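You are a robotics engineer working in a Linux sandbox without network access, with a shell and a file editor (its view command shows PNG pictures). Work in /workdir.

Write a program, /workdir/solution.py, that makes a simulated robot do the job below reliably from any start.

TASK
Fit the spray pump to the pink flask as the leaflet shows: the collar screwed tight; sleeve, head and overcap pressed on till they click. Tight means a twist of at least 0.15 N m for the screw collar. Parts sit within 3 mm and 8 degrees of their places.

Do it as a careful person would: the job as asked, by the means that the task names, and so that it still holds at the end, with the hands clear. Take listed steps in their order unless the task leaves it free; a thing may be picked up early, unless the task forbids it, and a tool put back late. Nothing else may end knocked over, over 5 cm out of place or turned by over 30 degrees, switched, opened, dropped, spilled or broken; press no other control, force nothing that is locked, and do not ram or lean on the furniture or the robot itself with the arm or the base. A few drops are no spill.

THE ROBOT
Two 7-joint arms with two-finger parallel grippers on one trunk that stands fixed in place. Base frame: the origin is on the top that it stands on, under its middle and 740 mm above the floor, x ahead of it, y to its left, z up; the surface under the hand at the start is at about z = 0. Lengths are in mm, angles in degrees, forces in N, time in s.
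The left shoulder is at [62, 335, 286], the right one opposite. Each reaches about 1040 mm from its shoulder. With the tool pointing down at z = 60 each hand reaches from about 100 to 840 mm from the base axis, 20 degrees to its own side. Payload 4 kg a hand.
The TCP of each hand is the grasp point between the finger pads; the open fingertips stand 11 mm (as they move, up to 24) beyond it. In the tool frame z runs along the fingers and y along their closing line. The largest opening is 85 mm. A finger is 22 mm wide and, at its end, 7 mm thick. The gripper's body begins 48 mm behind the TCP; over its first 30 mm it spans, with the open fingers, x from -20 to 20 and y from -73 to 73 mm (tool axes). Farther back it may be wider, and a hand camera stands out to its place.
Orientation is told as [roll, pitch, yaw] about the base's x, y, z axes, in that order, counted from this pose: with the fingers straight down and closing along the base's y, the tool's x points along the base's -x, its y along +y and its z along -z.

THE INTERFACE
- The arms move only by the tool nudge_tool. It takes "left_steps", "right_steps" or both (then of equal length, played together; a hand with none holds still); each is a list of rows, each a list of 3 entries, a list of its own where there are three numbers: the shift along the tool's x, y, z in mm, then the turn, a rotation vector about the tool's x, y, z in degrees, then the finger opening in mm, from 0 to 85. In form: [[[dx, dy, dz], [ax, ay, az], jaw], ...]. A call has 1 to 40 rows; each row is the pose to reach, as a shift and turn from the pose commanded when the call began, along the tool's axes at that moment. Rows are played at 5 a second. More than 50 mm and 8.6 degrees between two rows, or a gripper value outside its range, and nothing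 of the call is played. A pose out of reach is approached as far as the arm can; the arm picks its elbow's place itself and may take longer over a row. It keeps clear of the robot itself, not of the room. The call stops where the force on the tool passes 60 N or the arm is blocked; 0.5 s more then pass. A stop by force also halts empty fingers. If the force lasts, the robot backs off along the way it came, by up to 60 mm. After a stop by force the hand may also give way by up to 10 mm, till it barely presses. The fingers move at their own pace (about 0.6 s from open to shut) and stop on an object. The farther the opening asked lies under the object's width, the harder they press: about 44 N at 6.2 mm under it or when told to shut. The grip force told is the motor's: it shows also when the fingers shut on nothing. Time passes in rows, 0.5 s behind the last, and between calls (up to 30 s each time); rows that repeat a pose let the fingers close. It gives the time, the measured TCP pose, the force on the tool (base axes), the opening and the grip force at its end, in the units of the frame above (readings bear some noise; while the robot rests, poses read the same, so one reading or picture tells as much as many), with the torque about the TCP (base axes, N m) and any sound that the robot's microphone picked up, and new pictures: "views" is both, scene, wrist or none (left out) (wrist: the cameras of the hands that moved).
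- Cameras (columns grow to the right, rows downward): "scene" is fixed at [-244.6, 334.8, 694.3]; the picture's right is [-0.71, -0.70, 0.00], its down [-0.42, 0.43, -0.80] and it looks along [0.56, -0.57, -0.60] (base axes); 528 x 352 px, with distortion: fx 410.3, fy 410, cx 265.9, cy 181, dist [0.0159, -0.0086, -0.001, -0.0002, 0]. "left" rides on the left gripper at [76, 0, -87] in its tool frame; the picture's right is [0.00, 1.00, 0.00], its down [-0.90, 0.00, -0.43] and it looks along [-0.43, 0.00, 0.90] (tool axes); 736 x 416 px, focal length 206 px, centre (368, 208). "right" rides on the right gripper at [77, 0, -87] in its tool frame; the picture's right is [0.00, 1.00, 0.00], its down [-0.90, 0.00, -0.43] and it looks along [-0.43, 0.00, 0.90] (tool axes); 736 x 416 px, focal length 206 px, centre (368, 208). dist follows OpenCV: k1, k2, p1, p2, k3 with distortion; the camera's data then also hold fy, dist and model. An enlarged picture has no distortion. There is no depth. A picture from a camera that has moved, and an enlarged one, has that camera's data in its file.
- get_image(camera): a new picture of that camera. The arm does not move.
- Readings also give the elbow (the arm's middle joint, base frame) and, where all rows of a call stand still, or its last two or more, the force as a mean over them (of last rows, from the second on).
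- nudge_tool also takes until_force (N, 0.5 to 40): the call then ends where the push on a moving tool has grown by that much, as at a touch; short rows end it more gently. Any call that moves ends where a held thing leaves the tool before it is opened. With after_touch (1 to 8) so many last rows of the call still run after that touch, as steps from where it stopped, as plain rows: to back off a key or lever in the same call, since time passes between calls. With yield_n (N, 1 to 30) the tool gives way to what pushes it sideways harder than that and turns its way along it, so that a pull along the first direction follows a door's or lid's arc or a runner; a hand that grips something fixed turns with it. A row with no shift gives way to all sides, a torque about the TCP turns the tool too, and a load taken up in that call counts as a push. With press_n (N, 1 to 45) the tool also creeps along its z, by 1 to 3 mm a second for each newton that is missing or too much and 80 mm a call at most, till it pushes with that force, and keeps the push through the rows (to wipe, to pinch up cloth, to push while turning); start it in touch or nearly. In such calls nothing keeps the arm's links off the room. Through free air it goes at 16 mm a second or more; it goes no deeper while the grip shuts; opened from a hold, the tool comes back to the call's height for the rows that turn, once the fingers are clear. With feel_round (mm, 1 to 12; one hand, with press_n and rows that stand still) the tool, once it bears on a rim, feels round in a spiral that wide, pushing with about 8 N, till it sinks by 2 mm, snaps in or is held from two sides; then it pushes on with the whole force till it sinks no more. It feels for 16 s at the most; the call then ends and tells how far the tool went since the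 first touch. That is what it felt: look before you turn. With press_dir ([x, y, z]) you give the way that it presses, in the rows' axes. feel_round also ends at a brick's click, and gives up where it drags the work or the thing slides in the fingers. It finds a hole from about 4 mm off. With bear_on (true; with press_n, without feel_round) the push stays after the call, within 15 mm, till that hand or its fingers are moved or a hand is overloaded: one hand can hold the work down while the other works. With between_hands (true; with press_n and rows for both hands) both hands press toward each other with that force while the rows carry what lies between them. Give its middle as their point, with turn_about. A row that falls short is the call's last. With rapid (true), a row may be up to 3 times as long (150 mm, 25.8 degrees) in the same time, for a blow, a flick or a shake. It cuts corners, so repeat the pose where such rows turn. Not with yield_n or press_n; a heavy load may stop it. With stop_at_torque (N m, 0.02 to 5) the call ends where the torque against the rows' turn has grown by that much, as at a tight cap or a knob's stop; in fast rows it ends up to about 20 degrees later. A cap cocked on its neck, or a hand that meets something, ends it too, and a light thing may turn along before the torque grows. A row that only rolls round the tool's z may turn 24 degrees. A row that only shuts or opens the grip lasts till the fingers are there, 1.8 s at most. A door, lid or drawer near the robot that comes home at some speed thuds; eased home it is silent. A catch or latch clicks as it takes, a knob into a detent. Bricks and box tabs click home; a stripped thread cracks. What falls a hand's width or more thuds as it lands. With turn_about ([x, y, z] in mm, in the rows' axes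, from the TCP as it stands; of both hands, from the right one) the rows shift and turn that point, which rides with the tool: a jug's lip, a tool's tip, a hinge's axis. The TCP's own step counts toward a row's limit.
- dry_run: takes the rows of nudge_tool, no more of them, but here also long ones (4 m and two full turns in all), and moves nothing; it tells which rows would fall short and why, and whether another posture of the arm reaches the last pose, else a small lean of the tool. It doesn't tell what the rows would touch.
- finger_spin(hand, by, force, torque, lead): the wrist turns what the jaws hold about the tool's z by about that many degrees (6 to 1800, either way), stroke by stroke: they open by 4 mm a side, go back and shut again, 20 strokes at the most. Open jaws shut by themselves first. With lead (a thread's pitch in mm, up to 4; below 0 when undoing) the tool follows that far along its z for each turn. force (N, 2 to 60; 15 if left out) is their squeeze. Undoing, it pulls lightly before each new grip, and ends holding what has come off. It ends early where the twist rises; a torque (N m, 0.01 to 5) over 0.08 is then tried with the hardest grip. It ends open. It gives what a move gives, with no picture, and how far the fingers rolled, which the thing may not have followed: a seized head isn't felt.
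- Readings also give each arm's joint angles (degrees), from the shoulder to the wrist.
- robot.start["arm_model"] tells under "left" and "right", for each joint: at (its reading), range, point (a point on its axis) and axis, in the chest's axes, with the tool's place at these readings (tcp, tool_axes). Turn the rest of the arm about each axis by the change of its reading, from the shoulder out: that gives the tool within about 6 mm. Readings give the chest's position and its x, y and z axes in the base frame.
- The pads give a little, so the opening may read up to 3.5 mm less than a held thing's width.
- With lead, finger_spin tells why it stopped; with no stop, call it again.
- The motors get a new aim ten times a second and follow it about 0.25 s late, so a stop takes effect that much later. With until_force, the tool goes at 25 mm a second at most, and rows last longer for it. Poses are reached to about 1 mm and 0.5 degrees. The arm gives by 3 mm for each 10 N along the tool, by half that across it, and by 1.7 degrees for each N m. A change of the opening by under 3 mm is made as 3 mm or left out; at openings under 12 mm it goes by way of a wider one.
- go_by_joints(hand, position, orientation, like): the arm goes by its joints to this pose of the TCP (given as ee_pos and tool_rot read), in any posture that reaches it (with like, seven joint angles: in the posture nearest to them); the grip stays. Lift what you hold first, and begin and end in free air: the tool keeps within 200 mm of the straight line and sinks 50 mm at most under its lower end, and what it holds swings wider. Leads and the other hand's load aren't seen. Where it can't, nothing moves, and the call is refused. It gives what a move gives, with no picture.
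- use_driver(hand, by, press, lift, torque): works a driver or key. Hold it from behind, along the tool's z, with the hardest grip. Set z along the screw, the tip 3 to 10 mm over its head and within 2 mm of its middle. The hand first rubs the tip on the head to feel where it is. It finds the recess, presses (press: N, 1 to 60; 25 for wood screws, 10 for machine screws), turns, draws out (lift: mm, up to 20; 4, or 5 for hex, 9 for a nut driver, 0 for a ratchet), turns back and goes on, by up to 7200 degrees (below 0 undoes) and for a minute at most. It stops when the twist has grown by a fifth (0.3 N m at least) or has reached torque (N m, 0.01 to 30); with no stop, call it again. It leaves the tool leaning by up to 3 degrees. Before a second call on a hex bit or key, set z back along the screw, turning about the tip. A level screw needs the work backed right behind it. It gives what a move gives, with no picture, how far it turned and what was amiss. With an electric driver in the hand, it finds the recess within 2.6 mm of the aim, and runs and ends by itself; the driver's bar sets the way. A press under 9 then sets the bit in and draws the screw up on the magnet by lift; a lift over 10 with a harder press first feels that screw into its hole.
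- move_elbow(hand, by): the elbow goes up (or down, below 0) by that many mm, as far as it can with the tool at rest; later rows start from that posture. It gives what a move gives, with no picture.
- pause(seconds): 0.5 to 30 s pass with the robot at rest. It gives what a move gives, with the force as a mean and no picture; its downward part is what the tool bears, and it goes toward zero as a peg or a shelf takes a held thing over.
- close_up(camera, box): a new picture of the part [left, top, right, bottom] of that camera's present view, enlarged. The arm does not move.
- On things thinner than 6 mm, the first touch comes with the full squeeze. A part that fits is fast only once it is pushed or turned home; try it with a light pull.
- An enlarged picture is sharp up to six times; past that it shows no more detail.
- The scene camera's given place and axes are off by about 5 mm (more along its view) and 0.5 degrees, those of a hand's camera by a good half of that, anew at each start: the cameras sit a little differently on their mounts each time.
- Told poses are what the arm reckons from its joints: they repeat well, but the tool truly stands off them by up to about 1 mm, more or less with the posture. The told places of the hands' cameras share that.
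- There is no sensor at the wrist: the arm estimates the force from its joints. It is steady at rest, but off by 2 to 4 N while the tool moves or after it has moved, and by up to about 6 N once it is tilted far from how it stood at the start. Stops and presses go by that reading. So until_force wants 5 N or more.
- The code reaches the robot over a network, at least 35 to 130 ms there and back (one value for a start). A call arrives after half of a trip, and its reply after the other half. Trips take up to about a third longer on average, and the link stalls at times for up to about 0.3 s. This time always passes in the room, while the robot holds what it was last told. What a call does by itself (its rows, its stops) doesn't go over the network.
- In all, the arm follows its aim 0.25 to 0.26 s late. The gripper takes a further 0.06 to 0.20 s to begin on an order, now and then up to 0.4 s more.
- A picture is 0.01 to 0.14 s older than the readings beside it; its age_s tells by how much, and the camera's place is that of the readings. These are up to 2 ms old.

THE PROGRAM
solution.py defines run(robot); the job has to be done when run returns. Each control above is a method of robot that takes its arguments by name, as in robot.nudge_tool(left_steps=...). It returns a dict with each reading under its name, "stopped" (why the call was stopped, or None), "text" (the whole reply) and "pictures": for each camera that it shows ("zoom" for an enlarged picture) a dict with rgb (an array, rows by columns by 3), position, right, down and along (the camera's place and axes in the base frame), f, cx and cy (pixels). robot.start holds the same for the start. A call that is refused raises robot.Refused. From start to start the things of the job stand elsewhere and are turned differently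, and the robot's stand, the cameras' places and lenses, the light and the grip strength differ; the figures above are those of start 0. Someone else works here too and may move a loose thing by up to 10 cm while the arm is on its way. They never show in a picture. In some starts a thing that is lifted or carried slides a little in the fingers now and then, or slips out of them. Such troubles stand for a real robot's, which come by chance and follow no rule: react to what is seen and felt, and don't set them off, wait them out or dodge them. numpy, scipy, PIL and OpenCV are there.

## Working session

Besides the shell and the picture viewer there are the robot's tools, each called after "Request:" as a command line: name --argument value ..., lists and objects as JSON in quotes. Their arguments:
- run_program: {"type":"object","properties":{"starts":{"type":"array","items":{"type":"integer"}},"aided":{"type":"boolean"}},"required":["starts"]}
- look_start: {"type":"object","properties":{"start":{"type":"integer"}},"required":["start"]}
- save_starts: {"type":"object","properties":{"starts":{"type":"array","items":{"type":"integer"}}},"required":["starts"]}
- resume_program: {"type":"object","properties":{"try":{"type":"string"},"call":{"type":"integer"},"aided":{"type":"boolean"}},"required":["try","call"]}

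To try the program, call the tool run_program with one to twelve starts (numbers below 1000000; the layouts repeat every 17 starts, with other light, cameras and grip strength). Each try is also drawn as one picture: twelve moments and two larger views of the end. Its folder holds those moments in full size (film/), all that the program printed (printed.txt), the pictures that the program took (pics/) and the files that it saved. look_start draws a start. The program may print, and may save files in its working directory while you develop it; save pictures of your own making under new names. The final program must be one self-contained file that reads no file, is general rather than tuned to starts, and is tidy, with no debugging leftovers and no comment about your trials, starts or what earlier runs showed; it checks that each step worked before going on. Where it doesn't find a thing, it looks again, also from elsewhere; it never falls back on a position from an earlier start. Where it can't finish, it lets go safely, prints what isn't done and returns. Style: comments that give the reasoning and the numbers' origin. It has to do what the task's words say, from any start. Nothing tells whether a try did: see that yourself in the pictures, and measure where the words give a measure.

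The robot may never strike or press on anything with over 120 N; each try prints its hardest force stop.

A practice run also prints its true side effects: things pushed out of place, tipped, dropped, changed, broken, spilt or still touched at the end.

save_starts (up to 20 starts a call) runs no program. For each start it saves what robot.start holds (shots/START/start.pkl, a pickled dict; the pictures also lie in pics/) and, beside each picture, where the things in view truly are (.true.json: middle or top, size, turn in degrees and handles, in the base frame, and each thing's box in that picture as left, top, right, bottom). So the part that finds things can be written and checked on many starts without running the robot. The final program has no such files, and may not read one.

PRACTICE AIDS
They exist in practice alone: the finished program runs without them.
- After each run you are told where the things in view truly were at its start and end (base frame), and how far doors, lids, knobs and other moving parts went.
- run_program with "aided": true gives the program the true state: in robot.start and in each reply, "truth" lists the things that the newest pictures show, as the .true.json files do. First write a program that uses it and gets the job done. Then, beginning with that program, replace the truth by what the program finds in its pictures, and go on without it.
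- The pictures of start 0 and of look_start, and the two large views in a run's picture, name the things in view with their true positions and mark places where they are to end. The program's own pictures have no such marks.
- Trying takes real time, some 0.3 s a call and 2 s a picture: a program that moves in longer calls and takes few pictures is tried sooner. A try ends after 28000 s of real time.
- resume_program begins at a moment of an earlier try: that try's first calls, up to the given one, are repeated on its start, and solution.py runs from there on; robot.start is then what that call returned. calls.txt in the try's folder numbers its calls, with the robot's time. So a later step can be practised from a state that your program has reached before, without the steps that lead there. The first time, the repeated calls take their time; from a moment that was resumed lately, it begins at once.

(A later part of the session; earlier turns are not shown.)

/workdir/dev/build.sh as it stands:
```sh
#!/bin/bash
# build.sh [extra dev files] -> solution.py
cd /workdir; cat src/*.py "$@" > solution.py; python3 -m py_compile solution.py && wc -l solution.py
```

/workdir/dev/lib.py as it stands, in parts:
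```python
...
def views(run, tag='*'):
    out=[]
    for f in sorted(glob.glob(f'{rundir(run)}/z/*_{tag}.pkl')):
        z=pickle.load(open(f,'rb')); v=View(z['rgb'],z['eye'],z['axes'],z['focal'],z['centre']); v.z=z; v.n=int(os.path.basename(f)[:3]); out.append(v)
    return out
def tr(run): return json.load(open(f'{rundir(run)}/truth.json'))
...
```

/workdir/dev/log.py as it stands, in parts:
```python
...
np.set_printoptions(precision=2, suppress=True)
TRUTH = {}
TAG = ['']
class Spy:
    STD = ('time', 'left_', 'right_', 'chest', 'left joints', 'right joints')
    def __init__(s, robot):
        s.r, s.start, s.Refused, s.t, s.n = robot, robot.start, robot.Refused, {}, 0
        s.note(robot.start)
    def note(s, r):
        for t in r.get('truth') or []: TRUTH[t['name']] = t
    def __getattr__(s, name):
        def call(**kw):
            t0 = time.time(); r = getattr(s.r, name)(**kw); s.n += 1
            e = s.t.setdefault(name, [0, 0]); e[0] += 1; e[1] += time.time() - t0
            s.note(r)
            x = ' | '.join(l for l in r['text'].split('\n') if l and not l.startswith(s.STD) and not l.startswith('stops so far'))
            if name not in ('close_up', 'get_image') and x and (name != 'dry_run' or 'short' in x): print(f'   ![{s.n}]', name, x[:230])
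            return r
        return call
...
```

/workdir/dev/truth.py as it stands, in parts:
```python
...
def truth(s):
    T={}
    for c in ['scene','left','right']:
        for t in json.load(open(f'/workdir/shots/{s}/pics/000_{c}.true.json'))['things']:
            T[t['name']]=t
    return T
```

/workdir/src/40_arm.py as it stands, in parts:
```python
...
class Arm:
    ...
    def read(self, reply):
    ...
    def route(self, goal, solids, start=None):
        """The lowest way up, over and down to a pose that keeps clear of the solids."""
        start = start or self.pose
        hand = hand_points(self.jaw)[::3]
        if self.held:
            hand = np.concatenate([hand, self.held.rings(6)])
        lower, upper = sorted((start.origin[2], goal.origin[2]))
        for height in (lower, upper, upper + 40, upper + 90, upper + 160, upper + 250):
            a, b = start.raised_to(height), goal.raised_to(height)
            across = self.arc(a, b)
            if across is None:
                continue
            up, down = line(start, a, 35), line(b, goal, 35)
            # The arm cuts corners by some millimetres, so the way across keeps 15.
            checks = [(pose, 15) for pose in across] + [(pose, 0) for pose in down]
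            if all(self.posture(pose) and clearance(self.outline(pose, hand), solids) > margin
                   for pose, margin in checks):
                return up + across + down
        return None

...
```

View /workdir/pics/m.png

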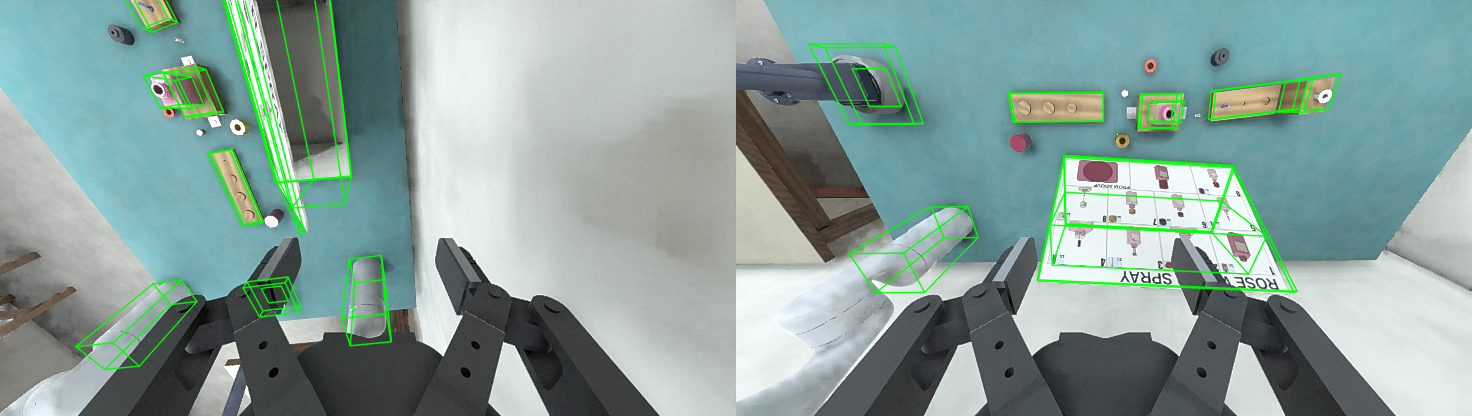

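Request:
run_program --starts '[17,18,19,21,22,23,24,25,26,27,28,29]' --aided true

```text
start 17: the program ran to its end; ended at 169 s after 131 calls; force stops 0; side effects: none; picture: runs/015_start17/film.png
truly, at the start (base frame, mm): neck seal middle [237.0, 129.0, 5.0], turned 41.0 degrees; pump body middle [302.0, 201.0, 54.0], turned -82.0 degrees; pump piston middle [320.0, 64.0, 30.0], turned -82.0 degrees; screw collar middle [236.0, -340.0, 13.0], turned -33.0 degrees; collar sleeve middle [236.0, -462.0, 11.0], turned -110.0 degrees; spray head middle [201.0, 32.0, 7.0], turned -144.0 degrees; spray overcap middle [382.0, -177.0, 21.0], turned 67.0 degrees; leaflet middle [569.0, -53.0, 133.0], turned -88.0 degrees; closure holder middle [290.0, -320.0, 9.0], turned -90.0 degrees; square spray flask middle [300.0, -100.0, 58.0], turned -90.0 degrees; pump holder middle [311.0, 134.0, 41.0], turned -82.0 degrees
truly, at the end (base frame, mm): neck seal middle [237.0, 129.0, 5.0], turned 41.0 degrees; pump body middle [302.0, 201.0, 54.0], turned -82.0 degrees; pump spring middle [330.0, -210.0, 9.0], turned -87.0 degrees; pump piston middle [320.0, 64.0, 30.0], turned -82.0 degrees; screw collar middle [236.0, -340.0, 13.0], turned -33.0 degrees; collar sleeve middle [236.0, -462.0, 11.0], turned -110.0 degrees; spray head middle [201.0, 32.0, 7.0], turned -144.0 degrees; spray overcap middle [382.0, -177.0, 21.0], turned 67.0 degrees; closure holder middle [290.0, -320.0, 9.0], turned -90.0 degrees; pump holder middle [311.0, 134.0, 41.0], turned -82.0 degrees
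home [array([-2.8, 12. ,  0.2, 75.7,  0.1, 92.5,  3.1]), array([ 1.6, 11.9,  6. , 76. , -1.1, 92.3,  4.3])] 9.300743818283081
over True [ 16.6  23.4 -18.   57.1   7.3 100.3  57.7]
over True [ 17.7  23.1 -15.7  57.2   6.1 100.2  58.6]
cal 6 33.02111268043518
cal 6 52.935460567474365
tile [ 210. -430.    0.] right [ 300.1 -481.5  386.4] [-29.3  12.7  17.3  97.8   3.6  94.3 106.2]
tile [ 390. -430.    0.] right [ 390.4 -430.4  400.6] [-22.2   9.4   7.3  94.9  -1.3  75.8 119.8]
tile [ 390. -210.    0.] right [ 390.7 -209.2  400. ] [  0.1   9.5  -9.7  94.9   1.7  75.5 109.6]
tile [ 210. -210.    0.] right [ 313.7 -210.3  387. ] [  1.9  13.5  -7.5  99.5  -2.2  91.7 111.2]
tile [210.  10.   0.] left [297.7 -42.2 386. ] [ 30.   12.3 -25.8  95.5   5.6  73.3  33. ]
tile [390.  10.   0.] left [389.    8.7 400.6] [ 26.1  12.2 -18.5  92.    3.9  76.5  14.9]
tile [390. 230.   0.] left [440.4 137.8 386.4] [ 24.7   8.5  -8.4  98.8   1.3  72.9 -33.2]
tile [210. 230.   0.] left [313.3 227.9 386.1] [ 25.6   7.7  -2.7 100.5 -11.1  93.9 -86.8]
tiles 73.58028650283813
missing set()
113.63695526123047 {'nudge_tool': [45, 71.55236101150513], 'go_by_joints': [3, 9.074438095092773], 'close_up': [40, 22.362111806869507], 'dry_run': [43, 6.30237603187561]}

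start 18: the program ran to its end; ended at 184 s after 133 calls; force stops 0; side effects: none; picture: runs/015_start18/film.png
truly, at the start (base frame, mm): neck seal middle [326.0, 252.0, 5.0], turned 110.0 degrees; pump body middle [261.0, 320.0, 54.0], turned -111.0 degrees; pump piston middle [211.0, 191.0, 30.0], turned -111.0 degrees; screw collar middle [211.0, 112.0, 13.0], turned -135.0 degrees; collar sleeve middle [222.0, -91.0, 11.0], turned 104.0 degrees; spray overcap middle [173.0, -216.0, 21.0], turned 50.0 degrees; square spray flask middle [250.0, 0.0, 58.0], turned -90.0 degrees; leaflet middle [508.0, 131.0, 133.0], turned -82.0 degrees; closure holder middle [240.0, -220.0, 9.0], turned -90.0 degrees; pump holder middle [236.0, 257.0, 41.0], turned -111.0 degrees
truly, at the end (base frame, mm): neck seal middle [326.0, 252.0, 5.0], turned 110.0 degrees; pump body middle [261.0, 320.0, 54.0], turned -111.0 degrees; pump spring middle [157.0, 71.0, 9.0], turned 103.0 degrees; screw collar middle [211.0, 112.0, 13.0], turned -135.0 degrees; collar sleeve middle [222.0, -91.0, 11.0], turned 104.0 degrees; spray head middle [154.0, -4.0, 7.0], turned 14.0 degrees; spray overcap middle [173.0, -216.0, 21.0], turned 50.0 degrees; square spray flask middle [250.0, 0.0, 58.0], turned -90.0 degrees; closure holder middle [240.0, -220.0, 9.0], turned -90.0 degrees; leaflet middle [508.0, 131.0, 133.0], turned -82.0 degrees; pump holder middle [236.0, 257.0, 41.0], turned -111.0 degrees
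1.8  91.1  10.9  77.1 111. ]
   ![65] nudge_tool head pan, tilt: [2.8, 66.2]
tile [ 160. -110.    0.] right [211.4 -21.5 386.5] [ 13.9  17.8 -52.2  94.1  14.4  75.  111.6]
   ![67] dry_run right hand would fall short: row 24, 25 (row 24: joint 6, 7 at its end (1 is at the shoulder); short by 7.0 mm and 134.0 degrees; another posture of the arm reaches the last pose)
   ![68] nudge_tool head pan, tilt: [2.8, 66.2]
   ![69] go_by_joints head pan, tilt: [2.8, 66.2]
   ![71] nudge_tool head pan, tilt: [2.8, 66.2]
tile [160. 110.   0.] left [210.5  19.9 386.1] [ 49.   10.6 -10.6  95.    2.1  99.5  30. ]
   ![74] nudge_tool head pan, tilt: [2.8, 66.2]
tile [340. 110.   0.] left [340.  107.9 400.2] [21.3 13.8  0.3 93.2 -8.7 96.4 70.1]
   ![77] nudge_tool head pan, tilt: [2.8, 66.2]
tile [340. 330.   0.] left [338.4 328.6 400.9] [ -2.6  10.8  10.9  97.    3.9  96.6 103.2]
   ![80] nudge_tool head pan, tilt: [2.8, 66.2]
tile [160. 330.   0.] left [360.3 327.8 345.8] [ -0.5  16.7  13.4 100.3   2.3  88.  103.5]
tiles 73.88869857788086
missing set()
   ![83] nudge_tool head pan, tilt: [2.8, 66.2]
   ![86] nudge_tool head pan, tilt: [2.8, 66.2]
   ![89] nudge_tool head pan, tilt: [2.8, 66.2]
   ![92] nudge_tool head pan, tilt: [2.8, 66.2]
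   ![95] nudge_tool head pan, tilt: [2.8, 66.2]
   ![98] nudge_tool head pan, tilt: [2.8, 66.2]
   ![101] nudge_tool head pan, tilt: [2.8, 66.2]
   ![104] nudge_tool head pan, tilt: [2.8, 66.2]
   ![107] nudge_tool head pan, tilt: [2.8, 66.2]
   ![110] nudge_tool head pan, tilt: [2.8, 66.2]
   ![112] dry_run left hand would fall short: row 32, 33 (row 32: joint 6, 7 at its end (1 is at the shoulder); short by 9.0 mm and 122.0 degrees; another posture of the arm reaches the last pose)
   ![113] nudge_tool head pan, tilt: [2.8, 66.2]
   ![114] go_by_joints head pan, tilt: [2.8, 66.2]
   ![116] nudge_tool head pan, tilt: [2.8, 66.2]
   ![118] dry_run right hand would fall short: row 25, 26, 27, 28 (row 25: the arm would meet the robot's body; short by 0.0 mm and 13.0 degrees; another posture of the arm reaches the last pose)
   ![120] nudge_tool head pan, tilt: [2.8, 66.2]
   ![123] nudge_tool head pan, tilt: [2.8, 66.2]
   ![126] nudge_tool head pan, tilt: [2.8, 66.2]
   ![129] nudge_tool head pan, tilt: [2.8, 66.2]
   ![132] nudge_tool head pan, tilt: [2.8, 66.2]
122.06594324111938 {'nudge_tool': [45, 73.67948412895203], 'go_by_joints': [4, 13.888679265975952], 'close_up': [40, 19.514673471450806], 'dry_run': [44, 10.566790342330933]}

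start 19: the program ran to its end; ended at 177 s after 130 calls; force stops 0; side effects: none; picture: runs/015_start19/film.png
truly, at the start (base frame, mm): neck seal middle [417.0, 214.0, 5.0], turned -134.0 degrees; pump body middle [302.0, 272.0, 54.0], turned -96.0 degrees; pump piston middle [287.0, 134.0, 30.0], turned -96.0 degrees; screw collar middle [262.0, 76.0, 13.0], turned -25.0 degrees; collar sleeve middle [408.0, -181.0, 11.0], turned -24.0 degrees; spray head middle [193.0, -285.0, 19.0], turned -90.0 degrees; spray overcap middle [226.0, -154.0, 18.0], turned 170.0 degrees; leaflet middle [617.0, -107.0, 133.0], turned -104.0 degrees; square spray flask middle [350.0, -50.0, 58.0], turned -90.0 degrees; pump holder middle [295.0, 204.0, 41.0], turned -96.0 degrees; closure holder middle [213.0, -282.0, 9.0], turned -87.0 degrees
truly, at the end (base frame, mm): neck seal middle [417.0, 214.0, 5.0], turned -134.0 degrees; pump body middle [302.0, 272.0, 54.0], turned -96.0 degrees; pump piston middle [287.0, 134.0, 30.0], turned -96.0 degrees; screw collar middle [262.0, 76.0, 13.0], turned -25.0 degrees; collar sleeve middle [408.0, -181.0, 11.0], turned -24.0 degrees; spray head middle [193.0, -285.0, 19.0], turned -90.0 degrees; spray overcap middle [226.0, -154.0, 18.0], turned 170.0 degrees; closure holder middle [213.0, -282.0, 9.0], turned -87.0 degrees; square spray flask middle [350.0, -50.0, 58.0], turned -90.0 degrees; leaflet middle [617.0, -107.0, 133.0], turned -104.0 degrees; pump holder middle [295.0, 204.0, 41.0], turned -96.0 degrees
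home [array([ 1.1, 11.9,  5.5, 76. , -1.2, 92.4,  4.3]), array([-2.9, 11.9,  0.1, 75.9,  0.1, 92.3,  2.8])] 9.736417055130005
over True [ 17.6  23.2 -16.2  57.3   6.6 100.   58.6]
over True [ 16.2  23.6 -18.6  57.1   7.4 100.6  58.3]
cal 6 35.80744242668152
cal 6 54.16673278808594
tile [ 260. -380.    0.] right [ 433.7 -280.2  346.3] [-31.8  21.7 -40.8  94.5  14.9  69.5 107.5]
tile [ 440. -380.    0.] right [ 441.1 -380.3  400.2] [-42.9  16.  -32.4  89.1   8.8  77.6  99.9]
tile [ 440. -160.    0.] right [ 440.6 -160.   400.1] [-14.9  22.2 -42.2  83.7  14.8  79.9  92.1]
tile [ 260. -160.    0.] right [ 364.3 -160.7  386.5] [-20.2  11.9 -44.3  98.3   8.5  73.4  93.9]
tile [260.  60.   0.] left [362.7  60.2 385.8] [26.4  8.2 -6.9 99.2  1.1 72.4 56.1]
tile [440.  60.   0.] left [439.6  60.3 399.4] [26.1 16.7 -0.9 85.5  0.2 78.1 63.2]
tile [440. 280.   0.] left [438.1 279.7 400.2] [ 1.7 10.   7.  94.1 -1.1 75.7 95.7]
tile [260. 280.   0.] left [311.6 191.  386.7] [19.8 10.3 -5.7 97.3 14.8 93.4 92.4]
tiles 74.71114420890808
missing set()
119.88393235206604 {'nudge_tool': [45, 74.2310380935669], 'go_by_joints': [2, 8.338671684265137], 'close_up': [40, 24.72054433822632], 'dry_run': [43, 7.680691957473755]}

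start 21: the program ran to its end; ended at 178 s after 132 calls; force stops 0; side effects: none; picture: runs/015_start21/film.png
truly, at the start (base frame, mm): neck seal middle [370.0, 267.0, 5.0], turned 78.0 degrees; pump body middle [207.0, 300.0, 54.0], turned -74.0 degrees; pump piston middle [244.0, 167.0, 30.0], turned -74.0 degrees; screw collar middle [221.0, 80.0, 13.0], turned 73.0 degrees; collar sleeve middle [232.0, -293.0, 11.0], turned 112.0 degrees; spray head middle [341.0, 55.0, 7.0], turned -102.0 degrees; spray overcap middle [360.0, -150.0, 21.0], turned 70.0 degrees; square spray flask middle [300.0, 0.0, 58.0], turned -90.0 degrees; pump holder middle [225.0, 235.0, 41.0], turned -74.0 degrees; leaflet middle [546.0, 104.0, 133.0], turned -95.0 degrees; closure holder middle [290.0, -220.0, 9.0], turned -90.0 degrees
truly, at the end (base frame, mm): neck seal middle [370.0, 267.0, 5.0], turned 78.0 degrees; pump body middle [207.0, 300.0, 54.0], turned -74.0 degrees; pump piston middle [244.0, 167.0, 30.0], turned -74.0 degrees; screw collar middle [221.0, 80.0, 13.0], turned 73.0 degrees; collar sleeve middle [232.0, -293.0, 11.0], turned 112.0 degrees; spray head middle [341.0, 55.0, 7.0], turned -102.0 degrees; spray overcap middle [360.0, -150.0, 21.0], turned 70.0 degrees; closure holder middle [290.0, -220.0, 9.0], turned -90.0 degrees; square spray flask middle [300.0, 0.0, 58.0], turned -90.0 degrees; leaflet middle [546.0, 104.0, 133.0], turned -95.0 degrees
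home [array([ 0.3, 11.6,  4.5, 76.3, -1. , 91.9,  4.1]), array([ 0. , 11.8,  4. , 75.9, -0.9, 92.3,  3.8])] 9.30777382850647
over True [ 17.1  23.6 -17.1  57.    7.  100.6  58.3]
over True [ 16.7  23.1 -17.6  57.7   7.1  99.8  58.3]
cal 6 33.49092769622803
cal 6 51.863253116607666
tile [ 210. -330.    0.] right [ 309.7 -157.8  346.4] [ 10.1   8.4 -14.3 106.9   2.1  64.7 124.9]
tile [ 390. -330.    0.] right [ 389.2 -329.6  399.7] [ -9.9   9.3   0.7  95.   -0.1  75.5 130.6]
tile [ 390. -110.    0.] right [ 390.7 -109.5  399.7] [ 15.7  18.6 -12.5  83.4   4.2  78.8 121.6]
tile [ 210. -110.    0.] right [299.7 -58.1 386.6] [ 23.6  12.2 -16.7  94.7   3.4  73.6 109. ]
tile [210. 110.   0.] left [301.7  56.7 386.5] [38.3 11.4 -3.8 93.7 -4.5 99.2 17.8]
tile [390. 110.   0.] left [390.9 107.7 399.6] [22.8  7.9 -1.  96.9  0.3 75.4 66.2]
tile [390. 330.   0.] left [493.1 328.5 385. ] [ 3.5 13.4 16.7 93.1 -4.  74.1 73.8]
tile [210. 330.   0.] left [300.9 380.5 387.4] [-13.9  10.   17.7 104.2  -2.4  91.3 122.2]
tiles 71.26419520378113
missing set()
   ![129] dry_run right hand would fall short: row 26, 27, 28, 29, 30, 31 (row 26: joint 4 at its end (1 is at the shoulder); short by 2.0 mm and 147.0 degrees; another posture of the arm reaches the last pose)
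117.78302359580994 {'nudge_tool': [45, 75.9723551273346], 'go_by_joints': [3, 9.758052110671997], 'close_up': [40, 20.22780728340149], 'dry_run': [44, 7.286282539367676]}

start 22: the program ran to its end; ended at 167 s after 130 calls; force stops 0; side effects: none; picture: runs/015_start22/film.png
truly, at the start (base frame, mm): neck seal middle [228.0, -76.0, 5.0], turned -111.0 degrees; pump body middle [205.0, 169.0, 54.0], turned -117.0 degrees; pump spring middle [359.0, 146.0, 9.0], turned -109.0 degrees; screw collar middle [388.0, -306.0, 17.0], turned -46.0 degrees; collar sleeve middle [218.0, -354.0, 11.0], turned 125.0 degrees; spray head middle [262.0, -399.0, 7.0], turned -40.0 degrees; spray overcap middle [235.0, -163.0, 21.0], turned -77.0 degrees; leaflet middle [547.0, -122.0, 133.0], turned -87.0 degrees; square spray flask middle [300.0, -50.0, 58.0], turned -90.0 degrees; closure holder middle [342.0, -289.0, 9.0], turned -89.0 degrees
truly, at the end (base frame, mm): neck seal middle [228.0, -76.0, 5.0], turned -111.0 degrees; pump body middle [205.0, 169.0, 54.0], turned -117.0 degrees; screw collar middle [388.0, -306.0, 17.0], turned -46.0 degrees; collar sleeve middle [218.0, -354.0, 11.0], turned 125.0 degrees; spray head middle [262.0, -399.0, 7.0], turned -40.0 degrees; spray overcap middle [235.0, -163.0, 21.0], turned -77.0 degrees; closure holder middle [342.0, -289.0, 9.0], turned -89.0 degrees; square spray flask middle [300.0, -50.0, 58.0], turned -90.0 degrees; leaflet middle [547.0, -122.0, 133.0], turned -87.0 degrees
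home [array([ 2.3, 11.7,  6.9, 76.1, -1.2, 92.2,  4.2]), array([-0.1, 11.8,  3.9, 76. , -0.8, 92.2,  4. ])] 8.690061569213867
over True [ 16.4  23.4 -17.9  57.3   6.9 100.2  58.4]
over True [ 16.8  23.4 -17.7  57.3   7.2 100.2  58.1]
cal 6 35.364715814590454
cal 6 52.88227963447571
tile [ 210. -380.    0.] right [ 383.1 -279.8  345.7] [  4.8  10.2   9.  104.5  -1.8  65.4 124.8]
tile [ 390. -380.    0.] right [ 389.2 -380.3  399.9] [ -5.1   6.5  18.4  98.7  -2.2  75.3 113.9]
tile [ 390. -160.    0.] right [ 390.9 -159.7  399.9] [ 18.9  10.6   4.1  93.4  -0.7  76.1 105. ]
tile [ 210. -160.    0.] right [ 300.  -108.2  386.3] [ 26.2   7.9  -5.4  99.3   1.   72.9 118.3]
tile [210.  60.   0.] left [298.4   8.3 385.9] [35.  10.7 -9.1 96.2  1.8 73.3 75.8]
tile [390.  60.   0.] left [389.6  58.4 399.7] [29.  10.6 -1.7 93.5  0.3 75.9 59.2]
tile [390. 280.   0.] left [389.8 279.  400.3] [-31.7  11.3 -35.1  94.9   6.5  75.9 115.4]
tile [210. 280.   0.] left [313.5 280.3 387.3] [-29.4  16.  -34.2  99.3   6.5  92.6 113.4]
tiles 73.32760334014893
missing set()
116.76668310165405 {'nudge_tool': [45, 73.78525567054749], 'go_by_joints': [2, 7.407047271728516], 'close_up': [40, 24.91210961341858], 'dry_run': [43, 6.144383668899536]}

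start 23: the program ran to its end; ended at 172 s after 130 calls; force stops 0; side effects: none; picture: runs/015_start23/film.png
truly, at the start (base frame, mm): neck seal middle [217.0, -10.0, 5.0], turned -89.0 degrees; pump body middle [116.0, 53.0, 54.0], turned -77.0 degrees; pump spring middle [194.0, 120.0, 9.0], turned -30.0 degrees; pump piston middle [146.0, -82.0, 30.0], turned -77.0 degrees; screw collar middle [188.0, -206.0, 13.0], turned 122.0 degrees; collar sleeve middle [163.0, -273.0, 11.0], turned 159.0 degrees; spray head middle [328.0, 13.0, 7.0], turned 14.0 degrees; spray overcap middle [323.0, -350.0, 21.0], turned -151.0 degrees; leaflet middle [490.0, -6.0, 133.0], turned -85.0 degrees; square spray flask middle [250.0, -100.0, 58.0], turned -90.0 degrees; closure holder middle [240.0, -320.0, 9.0], turned -90.0 degrees; pump holder middle [131.0, -14.0, 41.0], turned -77.0 degrees
truly, at the end (base frame, mm): neck seal middle [217.0, -10.0, 5.0], turned -89.0 degrees; pump body middle [116.0, 53.0, 54.0], turned -77.0 degrees; pump spring middle [194.0, 120.0, 9.0], turned -30.0 degrees; pump piston middle [146.0, -82.0, 30.0], turned -77.0 degrees; screw collar middle [188.0, -206.0, 13.0], turned 122.0 degrees; collar sleeve middle [163.0, -273.0, 11.0], turned 159.0 degrees; spray head middle [332.0, -50.0, 7.0], turned 16.0 degrees; spray overcap middle [323.0, -350.0, 21.0], turned -151.0 degrees; closure holder middle [240.0, -320.0, 9.0], turned -90.0 degrees; square spray flask middle [250.0, -100.0, 58.0], turned -90.0 degrees; leaflet middle [490.0, -6.0, 133.0], turned -85.0 degrees; pump holder middle [131.0, -14.0, 41.0], turned -77.0 degrees
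home [array([ 1.5, 11.8,  5.9, 76. , -1.2, 92.3,  4.4]), array([-0.6, 11.7,  3.4, 76.1, -0.8, 92.2,  3.9])] 9.760652542114258
over True [ 17.5  23.  -15.8  57.6   6.3  99.8  58.7]
over True [ 16.4  23.8 -18.1  56.9   7.4 100.4  58.1]
   ![17] dry_run left hand would fall short: row 26, 27, 28 (row 26: the arm would meet the robot's body; short by 24.0 mm and 8.0 degrees; another posture of the arm reaches the last pose)
cal 5 32.472352027893066
cal 6 51.43751883506775
tile [ 160. -430.    0.] right [ 359.4 -430.4  345.6] [  8.7  10.   46.5 107.6  -7.9  65.6 130.6]
tile [ 340. -430.    0.] right [ 341.4 -430.4  400.9] [  9.8  19.1  48.5  91.8   1.5  95.1 129.4]
tile [ 340. -210.    0.] right [ 339.  -210.3  400.3] [37.9 11.5 38.5 98.5 -6.7 97.4 92.4]
tile [ 160. -210.    0.] right [ 250.7 -159.   386.7] [ 49.3   7.1  26.7 104.9   0.   93.5  97.7]
   ![68] dry_run left hand would fall short: row 24, 25 (row 24: the arm would meet the robot's body; short by 1.0 mm and 15.0 degrees; another posture of the arm reaches the last pose)
tile [160.  10.   0.] left [249.3 -40.3 387.4] [ 42.2   7.6 -16.9 100.    2.1  72.7  30.4]
tile [340.  10.   0.] left [341.9  10.9 399.1] [34.4  9.6 -7.3 95.   1.1 75.5 48.1]
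tile [340. 230.   0.] left [432.  178.5 386. ] [13.3 10.8  2.2 95.8 -0.2 73.7 79. ]
tile [160. 230.   0.] left [333.2 131.3 347. ] [ 17.7   7.4  -5.9 107.8   0.6  64.6  96.2]
tiles 74.49602937698364
missing set()
119.99458742141724 {'nudge_tool': [44, 74.73694157600403], 'go_by_joints': [3, 9.759672403335571], 'close_up': [39, 22.436948776245117], 'dry_run': [44, 7.949325799942017]}

start 24: the program ran to its end; ended at 216 s after 146 calls; force stops 0; side effects: none; picture: runs/015_start24/film.png
truly, at the start (base frame, mm): neck seal middle [577.0, 37.0, 5.0], turned 99.0 degrees; pump body middle [875.0, -22.0, 54.0], turned -174.0 degrees; pump piston middle [738.0, -37.0, 30.0], turned -174.0 degrees; screw collar middle [715.0, 51.0, 13.0], turned -129.0 degrees; collar sleeve middle [524.0, -108.0, 11.0], turned -102.0 degrees; spray head middle [526.0, -12.0, 7.0], turned -124.0 degrees; spray overcap middle [291.0, -110.0, 21.0], turned -158.0 degrees; leaflet middle [587.0, -255.0, 133.0], turned 176.0 degrees; square spray flask middle [600.0, -50.0, 58.0], turned 180.0 degrees; closure holder middle [380.0, -40.0, 9.0], turned -180.0 degrees
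truly, at the end (base frame, mm): neck seal middle [577.0, 37.0, 5.0], turned 99.0 degrees; pump body middle [875.0, -22.0, 54.0], turned -174.0 degrees; pump piston middle [738.0, -37.0, 30.0], turned -174.0 degrees; screw collar middle [715.0, 51.0, 13.0], turned -129.0 degrees; collar sleeve middle [579.0, -126.0, 11.0], turned -98.0 degrees; spray head middle [526.0, -12.0, 7.0], turned -124.0 degrees; spray overcap middle [291.0, -110.0, 21.0], turned -158.0 degrees; closure holder middle [380.0, -40.0, 9.0], turned -180.0 degrees; square spray flask middle [600.0, -50.0, 58.0], turned 180.0 degrees; leaflet middle [587.0, -255.0, 133.0], turned 176.0 degrees
home [array([-1.6, 11.8,  2.1, 76. , -0.6, 92.3,  3.7]), array([-1. , 11.7,  2.7, 76.2, -0.5, 92.1,  3.6])] 8.539308786392212
over True [ 16.1  23.9 -19.4  56.9   8.2 100.5  57.5]
over True [ 16.2  23.7 -18.8  56.8   7.7 100.5  57.8]
cal 6 36.25795125961304
cal 6 53.28777074813843
tile [270.  40.   0.] left [374.7  41.3 387.2] [ 23.5   8.4 -17.6  99.1   2.5  73.   18.5]
tile [ 270. -140.    0.] right [ 373.3 -140.   386.6] [  5.9  11.7 -21.6  94.3  -7.1  97.    2.6]
tile [ 490. -140.    0.] right [ 490.8 -140.5  400.3] [  6.9  13.3 -19.4  90.9   4.2  76.4   3. ]
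tile [490.  40.   0.] left [491.2  41.2 398.8] [ 26.6  19.4 -11.2  82.2   3.7  79.1  -7.9]
tile [710.  40.   0.] left [620.5 -10.4 387. ] [27.6 39.4 -9.1 51.5  5.9 89.2 -4.6]
tile [ 710. -140.    0.] right [ 710.8 -139.6  398.4] [ 10.   44.9 -14.4  39.3  10.5  96.9  10.6]
tile [ 930. -140.    0.] right [ 826.5 -139.4  386.5] [ 10.3  49.6 -10.9  40.8  16.   66.5  11.1]
tile [930.  40.   0.] left [730.9  41.4 346.9] [24.1 40.4 -3.7 65.5 16.9 52.5 -4.3]
tiles 79.83468675613403
missing set()
   ![103] nudge_tool right hand out of reach, approached as far as the arm can: row 7 (row 7: joint 4, 6 at its end (1 is at the shoulder); short by 37.0 mm and 1.0 degrees)
   ![119] nudge_tool right hand out of reach, approached as far as the arm can: row 5 (row 5: joint 4 at its end (1 is at the shoulder); short by 21.0 mm and 0.0 degrees)
136.58567070960999 {'nudge_tool': [53, 89.0023889541626], 'go_by_joints': [4, 12.466515302658081], 'close_up': [40, 22.965921640396118], 'dry_run': [49, 7.646651029586792]}

start 25: the program ran to its end; ended at 176 s after 130 calls; force stops 0; side effects: none; picture: runs/015_start25/film.png
truly, at the start (base frame, mm): neck seal middle [350.0, 291.0, 5.0], turned -102.0 degrees; pump body middle [271.0, 376.0, 54.0], turned -84.0 degrees; pump spring middle [205.0, 312.0, 9.0], turned -83.0 degrees; pump piston middle [285.0, 238.0, 30.0], turned -84.0 degrees; screw collar middle [221.0, -308.0, 13.0], turned -126.0 degrees; collar sleeve middle [368.0, 14.0, 11.0], turned 70.0 degrees; spray head middle [246.0, -196.0, 7.0], turned -146.0 degrees; spray overcap middle [218.0, -71.0, 21.0], turned -63.0 degrees; square spray flask middle [300.0, 50.0, 58.0], turned -90.0 degrees; closure holder middle [290.0, -170.0,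 9.0], turned -90.0 degrees; leaflet middle [591.0, 29.0, 133.0], turned -96.0 degrees; pump holder middle [278.0, 308.0, 41.0], turned -84.0 degrees
truly, at the end (base frame, mm): neck seal middle [350.0, 291.0, 5.0], turned -102.0 degrees; pump body middle [271.0, 376.0, 54.0], turned -84.0 degrees; screw collar middle [221.0, -308.0, 13.0], turned -126.0 degrees; collar sleeve middle [368.0, 14.0, 11.0], turned 70.0 degrees; spray head middle [246.0, -196.0, 7.0], turned -146.0 degrees; spray overcap middle [218.0, -71.0, 21.0], turned -63.0 degrees; closure holder middle [290.0, -170.0, 9.0], turned -90.0 degrees; square spray flask middle [300.0, 50.0, 58.0], turned -90.0 degrees; pump holder middle [278.0, 308.0, 41.0], turned -84.0 degrees
home [array([-1.4, 11.8,  2.1, 76. , -0.4, 92.3,  3.5]), array([ 1.8, 11.9,  6.3, 76.1, -1.1, 92.2,  4.4])] 8.812073707580566
over True [ 15.7  23.6 -19.3  57.1   7.7 100.4  57.7]
over True [ 17.8  23.2 -15.4  57.1   6.  100.2  58.9]
cal 6 35.78350830078125
cal 6 53.43257021903992
tile [ 210. -280.    0.] right [ 310.5 -107.1  346.6] [ -2.   14.8 -39.7 102.3   9.9  66.4 109.3]
tile [ 390. -280.    0.] right [ 388.5 -279.3  399.9] [-24.3  10.1 -26.   95.3   4.8  75.6 117.5]
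tile [390. -60.   0.] right [390.8 -60.8 399.9] [  5.4  25.3 -38.8  78.6  15.8  81.2 105.9]
tile [210. -60.   0.] right [299.7  -8.6 387.5] [ 13.1  20.5 -41.3  88.1  13.4  76.7  94.3]
tile [210. 160.   0.] left [263.9  70.8 384.6] [ 35.4  10.1 -13.6  96.    7.1  98.9  40.2]
tile [390. 160.   0.] left [390.5 160.9 400.8] [ 12.7  10.6  -3.6  93.3   0.8  75.9 103.5]
tile [390. 380.   0.] left [390.5 379.9 398.7] [-10.4   6.6  12.1  98.6  -1.5  75.  112.9]
tile [210. 380.   0.] left [316.  381.2 387.2] [-10.   10.6  12.2 100.1   7.   93.  111.3]
tiles 74.07396531105042
missing set()
118.34545278549194 {'nudge_tool': [45, 76.73175382614136], 'go_by_joints': [2, 7.532020568847656], 'close_up': [40, 22.531954526901245], 'dry_run': [43, 7.127902507781982]}

start 26: the program ran to its end; ended at 178 s after 130 calls; force stops 0; side effects: none; picture: runs/015_start26/film.png
truly, at the start (base frame, mm): neck seal middle [394.0, 169.0, 5.0], turned 45.0 degrees; pump body middle [260.0, 244.0, 54.0], turned -92.0 degrees; pump spring middle [251.0, -157.0, 9.0], turned -150.0 degrees; pump piston middle [256.0, 106.0, 30.0], turned -92.0 degrees; screw collar middle [413.0, -335.0, 13.0], turned 45.0 degrees; collar sleeve middle [255.0, 10.0, 11.0], turned 48.0 degrees; spray head middle [312.0, 45.0, 7.0], turned -94.0 degrees; spray overcap middle [357.0, -141.0, 21.0], turned -50.0 degrees; closure holder middle [314.0, -246.0, 9.0], turned -88.0 degrees; square spray flask middle [350.0, -50.0, 58.0], turned -90.0 degrees; leaflet middle [562.0, -12.0, 133.0], turned -83.0 degrees; pump holder middle [258.0, 176.0, 41.0], turned -92.0 degrees
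truly, at the end (base frame, mm): neck seal middle [394.0, 169.0, 5.0], turned 45.0 degrees; pump body middle [260.0, 244.0, 54.0], turned -92.0 degrees; screw collar middle [413.0, -335.0, 13.0], turned 45.0 degrees; collar sleeve middle [255.0, 10.0, 11.0], turned 48.0 degrees; spray head middle [312.0, 45.0, 7.0], turned -94.0 degrees; spray overcap middle [357.0, -141.0, 21.0], turned -50.0 degrees; closure holder middle [314.0, -246.0, 9.0], turned -88.0 degrees; square spray flask middle [350.0, -50.0, 58.0], turned -90.0 degrees; leaflet middle [562.0, -12.0, 133.0], turned -83.0 degrees; pump holder middle [258.0, 176.0, 41.0], turned -92.0 degrees
home [array([ 0.5, 11.7,  4.7, 76.3, -0.9, 92. ,  4.1]), array([ 2.2, 11.6,  6.9, 76.3, -1.4, 92.1,  4.4])] 9.34393310546875
over True [ 17.1  23.7 -16.9  56.7   6.7 100.7  58.3]
over True [ 16.7  23.5 -17.6  57.2   7.  100.3  58.4]
cal 6 34.44336175918579
cal 6 53.14100885391235
tile [ 260. -380.    0.] right [ 351.2 -430.2  387.3] [-24.3   8.3   8.2  99.5   0.1  97.   63. ]
tile [ 440. -380.    0.] right [ 441.  -380.6  399.6] [-18.4   8.    0.7  96.7   0.   75.6  78.7]
tile [ 440. -160.    0.] right [ 439.6 -159.7  399.9] [  2.2  12.5 -14.4  91.6   3.2  76.3  73. ]
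tile [ 260. -160.    0.] right [ 349.5 -108.   386.9] [  6.5   9.7 -22.2  97.9   4.   73.1  90.5]
tile [260.  60.   0.] left [363.3  58.5 385.2] [28.3  8.4 -5.  99.   0.9 72.8 56.4]
tile [440.  60.   0.] left [440.7  58.6 399.8] [24.6 16.7 -3.2 85.4  1.1 78.  61.9]
tile [440. 280.   0.] left [440.  279.4 399.7] [ 1.5 10.4  7.2 94.  -1.8 75.8 96.4]
tile [260. 280.   0.] left [458.8 278.8 346.3] [ 1.4 14.9  6.8 98.2 -1.9 66.8 95.8]
tiles 74.72517657279968
missing set()
121.57021260261536 {'nudge_tool': [45, 77.81516075134277], 'go_by_joints': [2, 7.980344772338867], 'close_up': [40, 25.004364728927612], 'dry_run': [43, 6.070067405700684]}

start 27: the program ran to its end; ended at 181 s after 131 calls; force stops 0; side effects: none; picture: runs/015_start27/film.png
truly, at the start (base frame, mm): neck seal middle [320.0, 74.0, 5.0], turned 131.0 degrees; pump piston middle [318.0, 162.0, 30.0], turned -90.0 degrees; screw collar middle [322.0, -66.0, 13.0], turned -99.0 degrees; collar sleeve middle [418.0, 17.0, 11.0], turned -93.0 degrees; spray head middle [325.0, -259.0, 7.0], turned -173.0 degrees; spray overcap middle [345.0, -388.0, 21.0], turned -139.0 degrees; leaflet middle [624.0, -72.0, 133.0], turned -87.0 degrees; square spray flask middle [350.0, 0.0, 58.0], turned -90.0 degrees; closure holder middle [363.0, -217.0, 9.0], turned -93.0 degrees; pump holder middle [317.0, 232.0, 41.0], turned -90.0 degrees
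truly, at the end (base frame, mm): neck seal middle [320.0, 74.0, 5.0], turned 131.0 degrees; pump body middle [317.0, 301.0, 54.0], turned -90.0 degrees; screw collar middle [322.0, -66.0, 13.0], turned -99.0 degrees; collar sleeve middle [418.0, 17.0, 11.0], turned -93.0 degrees; spray head middle [325.0, -259.0, 7.0], turned -173.0 degrees; spray overcap middle [345.0, -388.0, 21.0], turned -139.0 degrees; closure holder middle [363.0, -217.0, 9.0], turned -93.0 degrees; pump holder middle [317.0, 232.0, 41.0], turned -90.0 degrees; square spray flask middle [350.0, 0.0, 58.0], turned -90.0 degrees
home [array([ 1. , 11.7,  5.3, 76.3, -1. , 92.1,  4. ]), array([-1.5, 11.7,  1.8, 76.1, -0.2, 92.2,  3.2])] 9.48196816444397
over True [ 17.1  23.4 -16.5  57.    6.3 100.3  59. ]
over True [ 15.5  23.6 -19.6  57.1   7.8 100.3  58. ]
cal 6 33.63527798652649
cal 6 53.506852865219116
tile [ 260. -330.    0.] right [ 433.  -230.2  346.5] [ -4.2  17.3 -11.3  95.3   3.4  67.7 111.8]
tile [ 440. -330.    0.] right [ 440.3 -330.1  399.1] [-13.4  11.5  -2.6  92.5   0.9  76.1 100.8]
tile [ 440. -110.    0.] right [ 439.8 -110.1  401.2] [  8.7  20.1 -16.3  81.4   5.3  79.4  95. ]
tile [ 260. -110.    0.] right [ 363.9 -110.7  385.1] [  9.1  11.1 -18.   96.3   3.6  73.1  92.1]
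tile [260. 110.   0.] left [361.8 110.6 385.8] [ 18.3  11.4 -12.1  94.1 -10.1  96.4   0.2]
tile [440. 110.   0.] left [438.7 110.1 400.6] [ 20.    8.3 -11.6  96.4   1.8  75.4  -2. ]
tile [440. 330.   0.] left [490.4 240.1 386.3] [ 11.7   9.   -2.7  98.1   0.4  72.9 -14.1]
tile [260. 330.   0.] left [362.3 328.6 386.9] [ 14.    9.2   4.2  98.5  -4.6  96.7 -69.2]
tiles 72.3407838344574
missing set()
118.85183715820312 {'nudge_tool': [45, 76.32501316070557], 'go_by_joints': [3, 9.40326738357544], 'close_up': [40, 21.100070476531982], 'dry_run': [43, 6.966389417648315]}

start 28: the program ran to its end; ended at 179 s after 130 calls; force stops 0; side effects: none; picture: runs/015_start28/film.png
truly, at the start (base frame, mm): neck seal middle [337.0, 322.0, 5.0], turned 33.0 degrees; pump body middle [218.0, 333.0, 54.0], turned -111.0 degrees; screw collar middle [233.0, 81.0, 13.0], turned 3.0 degrees; collar sleeve middle [202.0, -193.0, 11.0], turned -81.0 degrees; spray head middle [327.0, -9.0, 6.0], turned -90.0 degrees; spray overcap middle [381.0, -181.0, 21.0], turned 74.0 degrees; square spray flask middle [300.0, 50.0, 58.0], turned -90.0 degrees; leaflet middle [559.0, 26.0, 133.0], turned -98.0 degrees; closure holder middle [250.0, -195.0, 9.0], turned -115.0 degrees; pump holder middle [194.0, 269.0, 41.0], turned -111.0 degrees
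truly, at the end (base frame, mm): neck seal middle [337.0, 322.0, 5.0], turned 33.0 degrees; pump body middle [218.0, 333.0, 54.0], turned -111.0 degrees; screw collar middle [233.0, 81.0, 13.0], turned 3.0 degrees; collar sleeve middle [202.0, -193.0, 11.0], turned -81.0 degrees; spray head middle [327.0, -9.0, 6.0], turned -90.0 degrees; spray overcap middle [381.0, -181.0, 21.0], turned 74.0 degrees; closure holder middle [250.0, -195.0, 9.0], turned -115.0 degrees; square spray flask middle [300.0, 50.0, 58.0], turned -90.0 degrees; leaflet middle [559.0, 26.0, 133.0], turned -98.0 degrees
home [array([ 0.2, 12. ,  4.3, 75.8, -0.8, 92.5,  4.2]), array([ 1.3, 11.8,  5.9, 76. , -1.4, 92.4,  4.3])] 9.278028011322021
over True [ 17.   23.3 -17.2  57.3   7.1 100.   58. ]
over True [ 17.8  23.2 -15.9  57.5   6.6 100.   58.7]
cal 6 34.96949076652527
cal 6 54.15218496322632
tile [ 210. -280.    0.] right [ 309.  -106.8  345.7] [ -1.5  14.4 -39.4 102.8  10.1  66.  109.1]
tile [ 390. -280.    0.] right [ 390.3 -279.7  400.1] [-23.9  10.6 -25.5  94.7   4.7  76.3 117.4]
tile [390. -60.   0.] right [390.6 -59.3 400.3] [  5.8  25.4 -38.7  78.4  15.9  81.5 105.6]
tile [210. -60.   0.] right [299.4  -8.4 386.6] [ 13.4  20.3 -41.2  88.4  13.7  76.4  94. ]
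tile [210. 160.   0.] left [262.4  70.2 385.2] [ 34.9   9.6 -14.3  96.4   7.2  98.6  40. ]
tile [390. 160.   0.] left [389.6 158.7 399.9] [ 12.5  10.7  -3.9  93.5   0.7  76.  103.4]
tile [390. 380.   0.] left [390.5 378.  400.5] [-10.6   6.6  11.8  98.3  -1.3  75.5 112.8]
tile [210. 380.   0.] left [409.9 378.4 345.9] [-10.6  11.3  11.2 103.1  -2.2  65.6 112.7]
tiles 74.8244559764862
missing set()
123.22008204460144 {'nudge_tool': [45, 77.68880653381348], 'go_by_joints': [2, 7.789790153503418], 'close_up': [40, 26.133936166763306], 'dry_run': [43, 6.5317769050598145]}

start 29: the program ran to its end; ended at 174 s after 131 calls; force stops 0; side effects: none; picture: runs/015_start29/film.png
truly, at the start (base frame, mm): neck seal middle [423.0, 7.0, 5.0], turned -148.0 degrees; pump body middle [394.0, 350.0, 54.0], turned -127.0 degrees; pump spring middle [251.0, -23.0, 9.0], turned -84.0 degrees; pump piston middle [310.0, 240.0, 30.0], turned -127.0 degrees; screw collar middle [337.0, -254.0, 14.0], turned 105.0 degrees; collar sleeve middle [416.0, 56.0, 11.0], turned -68.0 degrees; spray head middle [252.0, -264.0, 7.0], turned 161.0 degrees; spray overcap middle [356.0, -54.0, 18.0], turned -6.0 degrees; leaflet middle [615.0, 20.0, 133.0], turned -83.0 degrees; closure holder middle [367.0, -184.0, 9.0], turned -70.0 degrees; square spray flask middle [350.0, 50.0, 58.0], turned -90.0 degrees
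truly, at the end (base frame, mm): neck seal middle [423.0, 7.0, 5.0], turned -148.0 degrees; pump body middle [394.0, 350.0, 54.0], turned -127.0 degrees; pump piston middle [310.0, 240.0, 30.0], turned -127.0 degrees; screw collar middle [337.0, -254.0, 14.0], turned 105.0 degrees; collar sleeve middle [416.0, 56.0, 11.0], turned -68.0 degrees; spray head middle [252.0, -264.0, 7.0], turned 161.0 degrees; spray overcap middle [356.0, -54.0, 18.0], turned -6.0 degrees; closure holder middle [367.0, -184.0, 9.0], turned -70.0 degrees; pump holder middle [352.0, 296.0, 41.0], turned -127.0 degrees; square spray flask middle [350.0, 50.0, 58.0], turned -90.0 degrees
home [array([-0.1, 11.7,  4. , 76.1, -0.9, 92.2,  3.9]), array([ 1.5, 11.6,  5.8, 76.3, -1. , 92. ,  4.4])] 9.099274635314941
over True [ 16.8  23.5 -17.6  57.4   7.2 100.1  58.2]
over True [ 17.6  23.4 -15.8  57.    6.4 100.3  58.9]
cal 6 34.327370166778564
cal 6 51.49195671081543
tile [ 260. -280.    0.] right [ 360.5 -106.3  346.2] [-10.9  25.7 -54.7  94.4  21.8  71.4 101.6]
tile [ 440. -280.    0.] right [ 439.4 -281.2  399.8] [-36.   21.7 -48.3  86.2  16.1  79.3 106.9]
tile [440. -60.   0.] right [440.8 -60.3 399.5] [  1.2  35.2 -50.6  68.5  26.4  87.7 102.7]
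tile [260. -60.   0.] right [260.3 -59.6 399.2] [ -7.5  14.3 -60.2  96.7  12.7  76.5  95. ]
tile [260. 160.   0.] left [362.4 161.7 387.2] [20.7  8.1 -0.2 97.7 -8.8 97.7  9.9]
tile [440. 160.   0.] left [441.3 161.9 398. ] [15.8  7.6 -0.9 97.4  0.3 75.3 42.9]
tile [440. 380.   0.] left [441.1 381.4 399.5] [-4.1  8.  17.5 97.  -2.7 75.6 82.3]
tile [260. 380.   0.] left [363.  380.9 386. ] [-3.6 10.8 17.4 96.9  5.8 95.6 80.8]
tiles 70.81924390792847
missing set()
115.74481081962585 {'nudge_tool': [45, 74.48199558258057], 'go_by_joints': [3, 8.946019172668457], 'close_up': [40, 20.62768054008484], 'dry_run': [43, 7.063337564468384]}
```

```bash
cd /workdir
python3 - <<'E'
def sub(f,a,b):
    s=open(f).read(); assert s.count(a)==1,(f,a,s.count(a)); open(f,'w').write(s.replace(a,b))
sub('dev/log.py','''TRUTH = {}
''','''TRUTH = {}
_print = print
def print(*a):
    with open('log.txt', 'a') as f: _print(*a, file=f)
''')
sub('dev/log.py',"""'chest', 'left joints'""","""'chest', 'head pan', 'left joints'""")
sub('src/40_arm.py','''        for height in (lower, upper, upper + 40, upper + 90, upper + 160, upper + 250):''','''        for height in [*np.arange(lower, upper - 20, 70), *(upper + np.array([0, 40, 90, 160, 250]))]:''')
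E
dev/build.sh dev/log.py dev/x2.py
```

```text
983 solution.py
```

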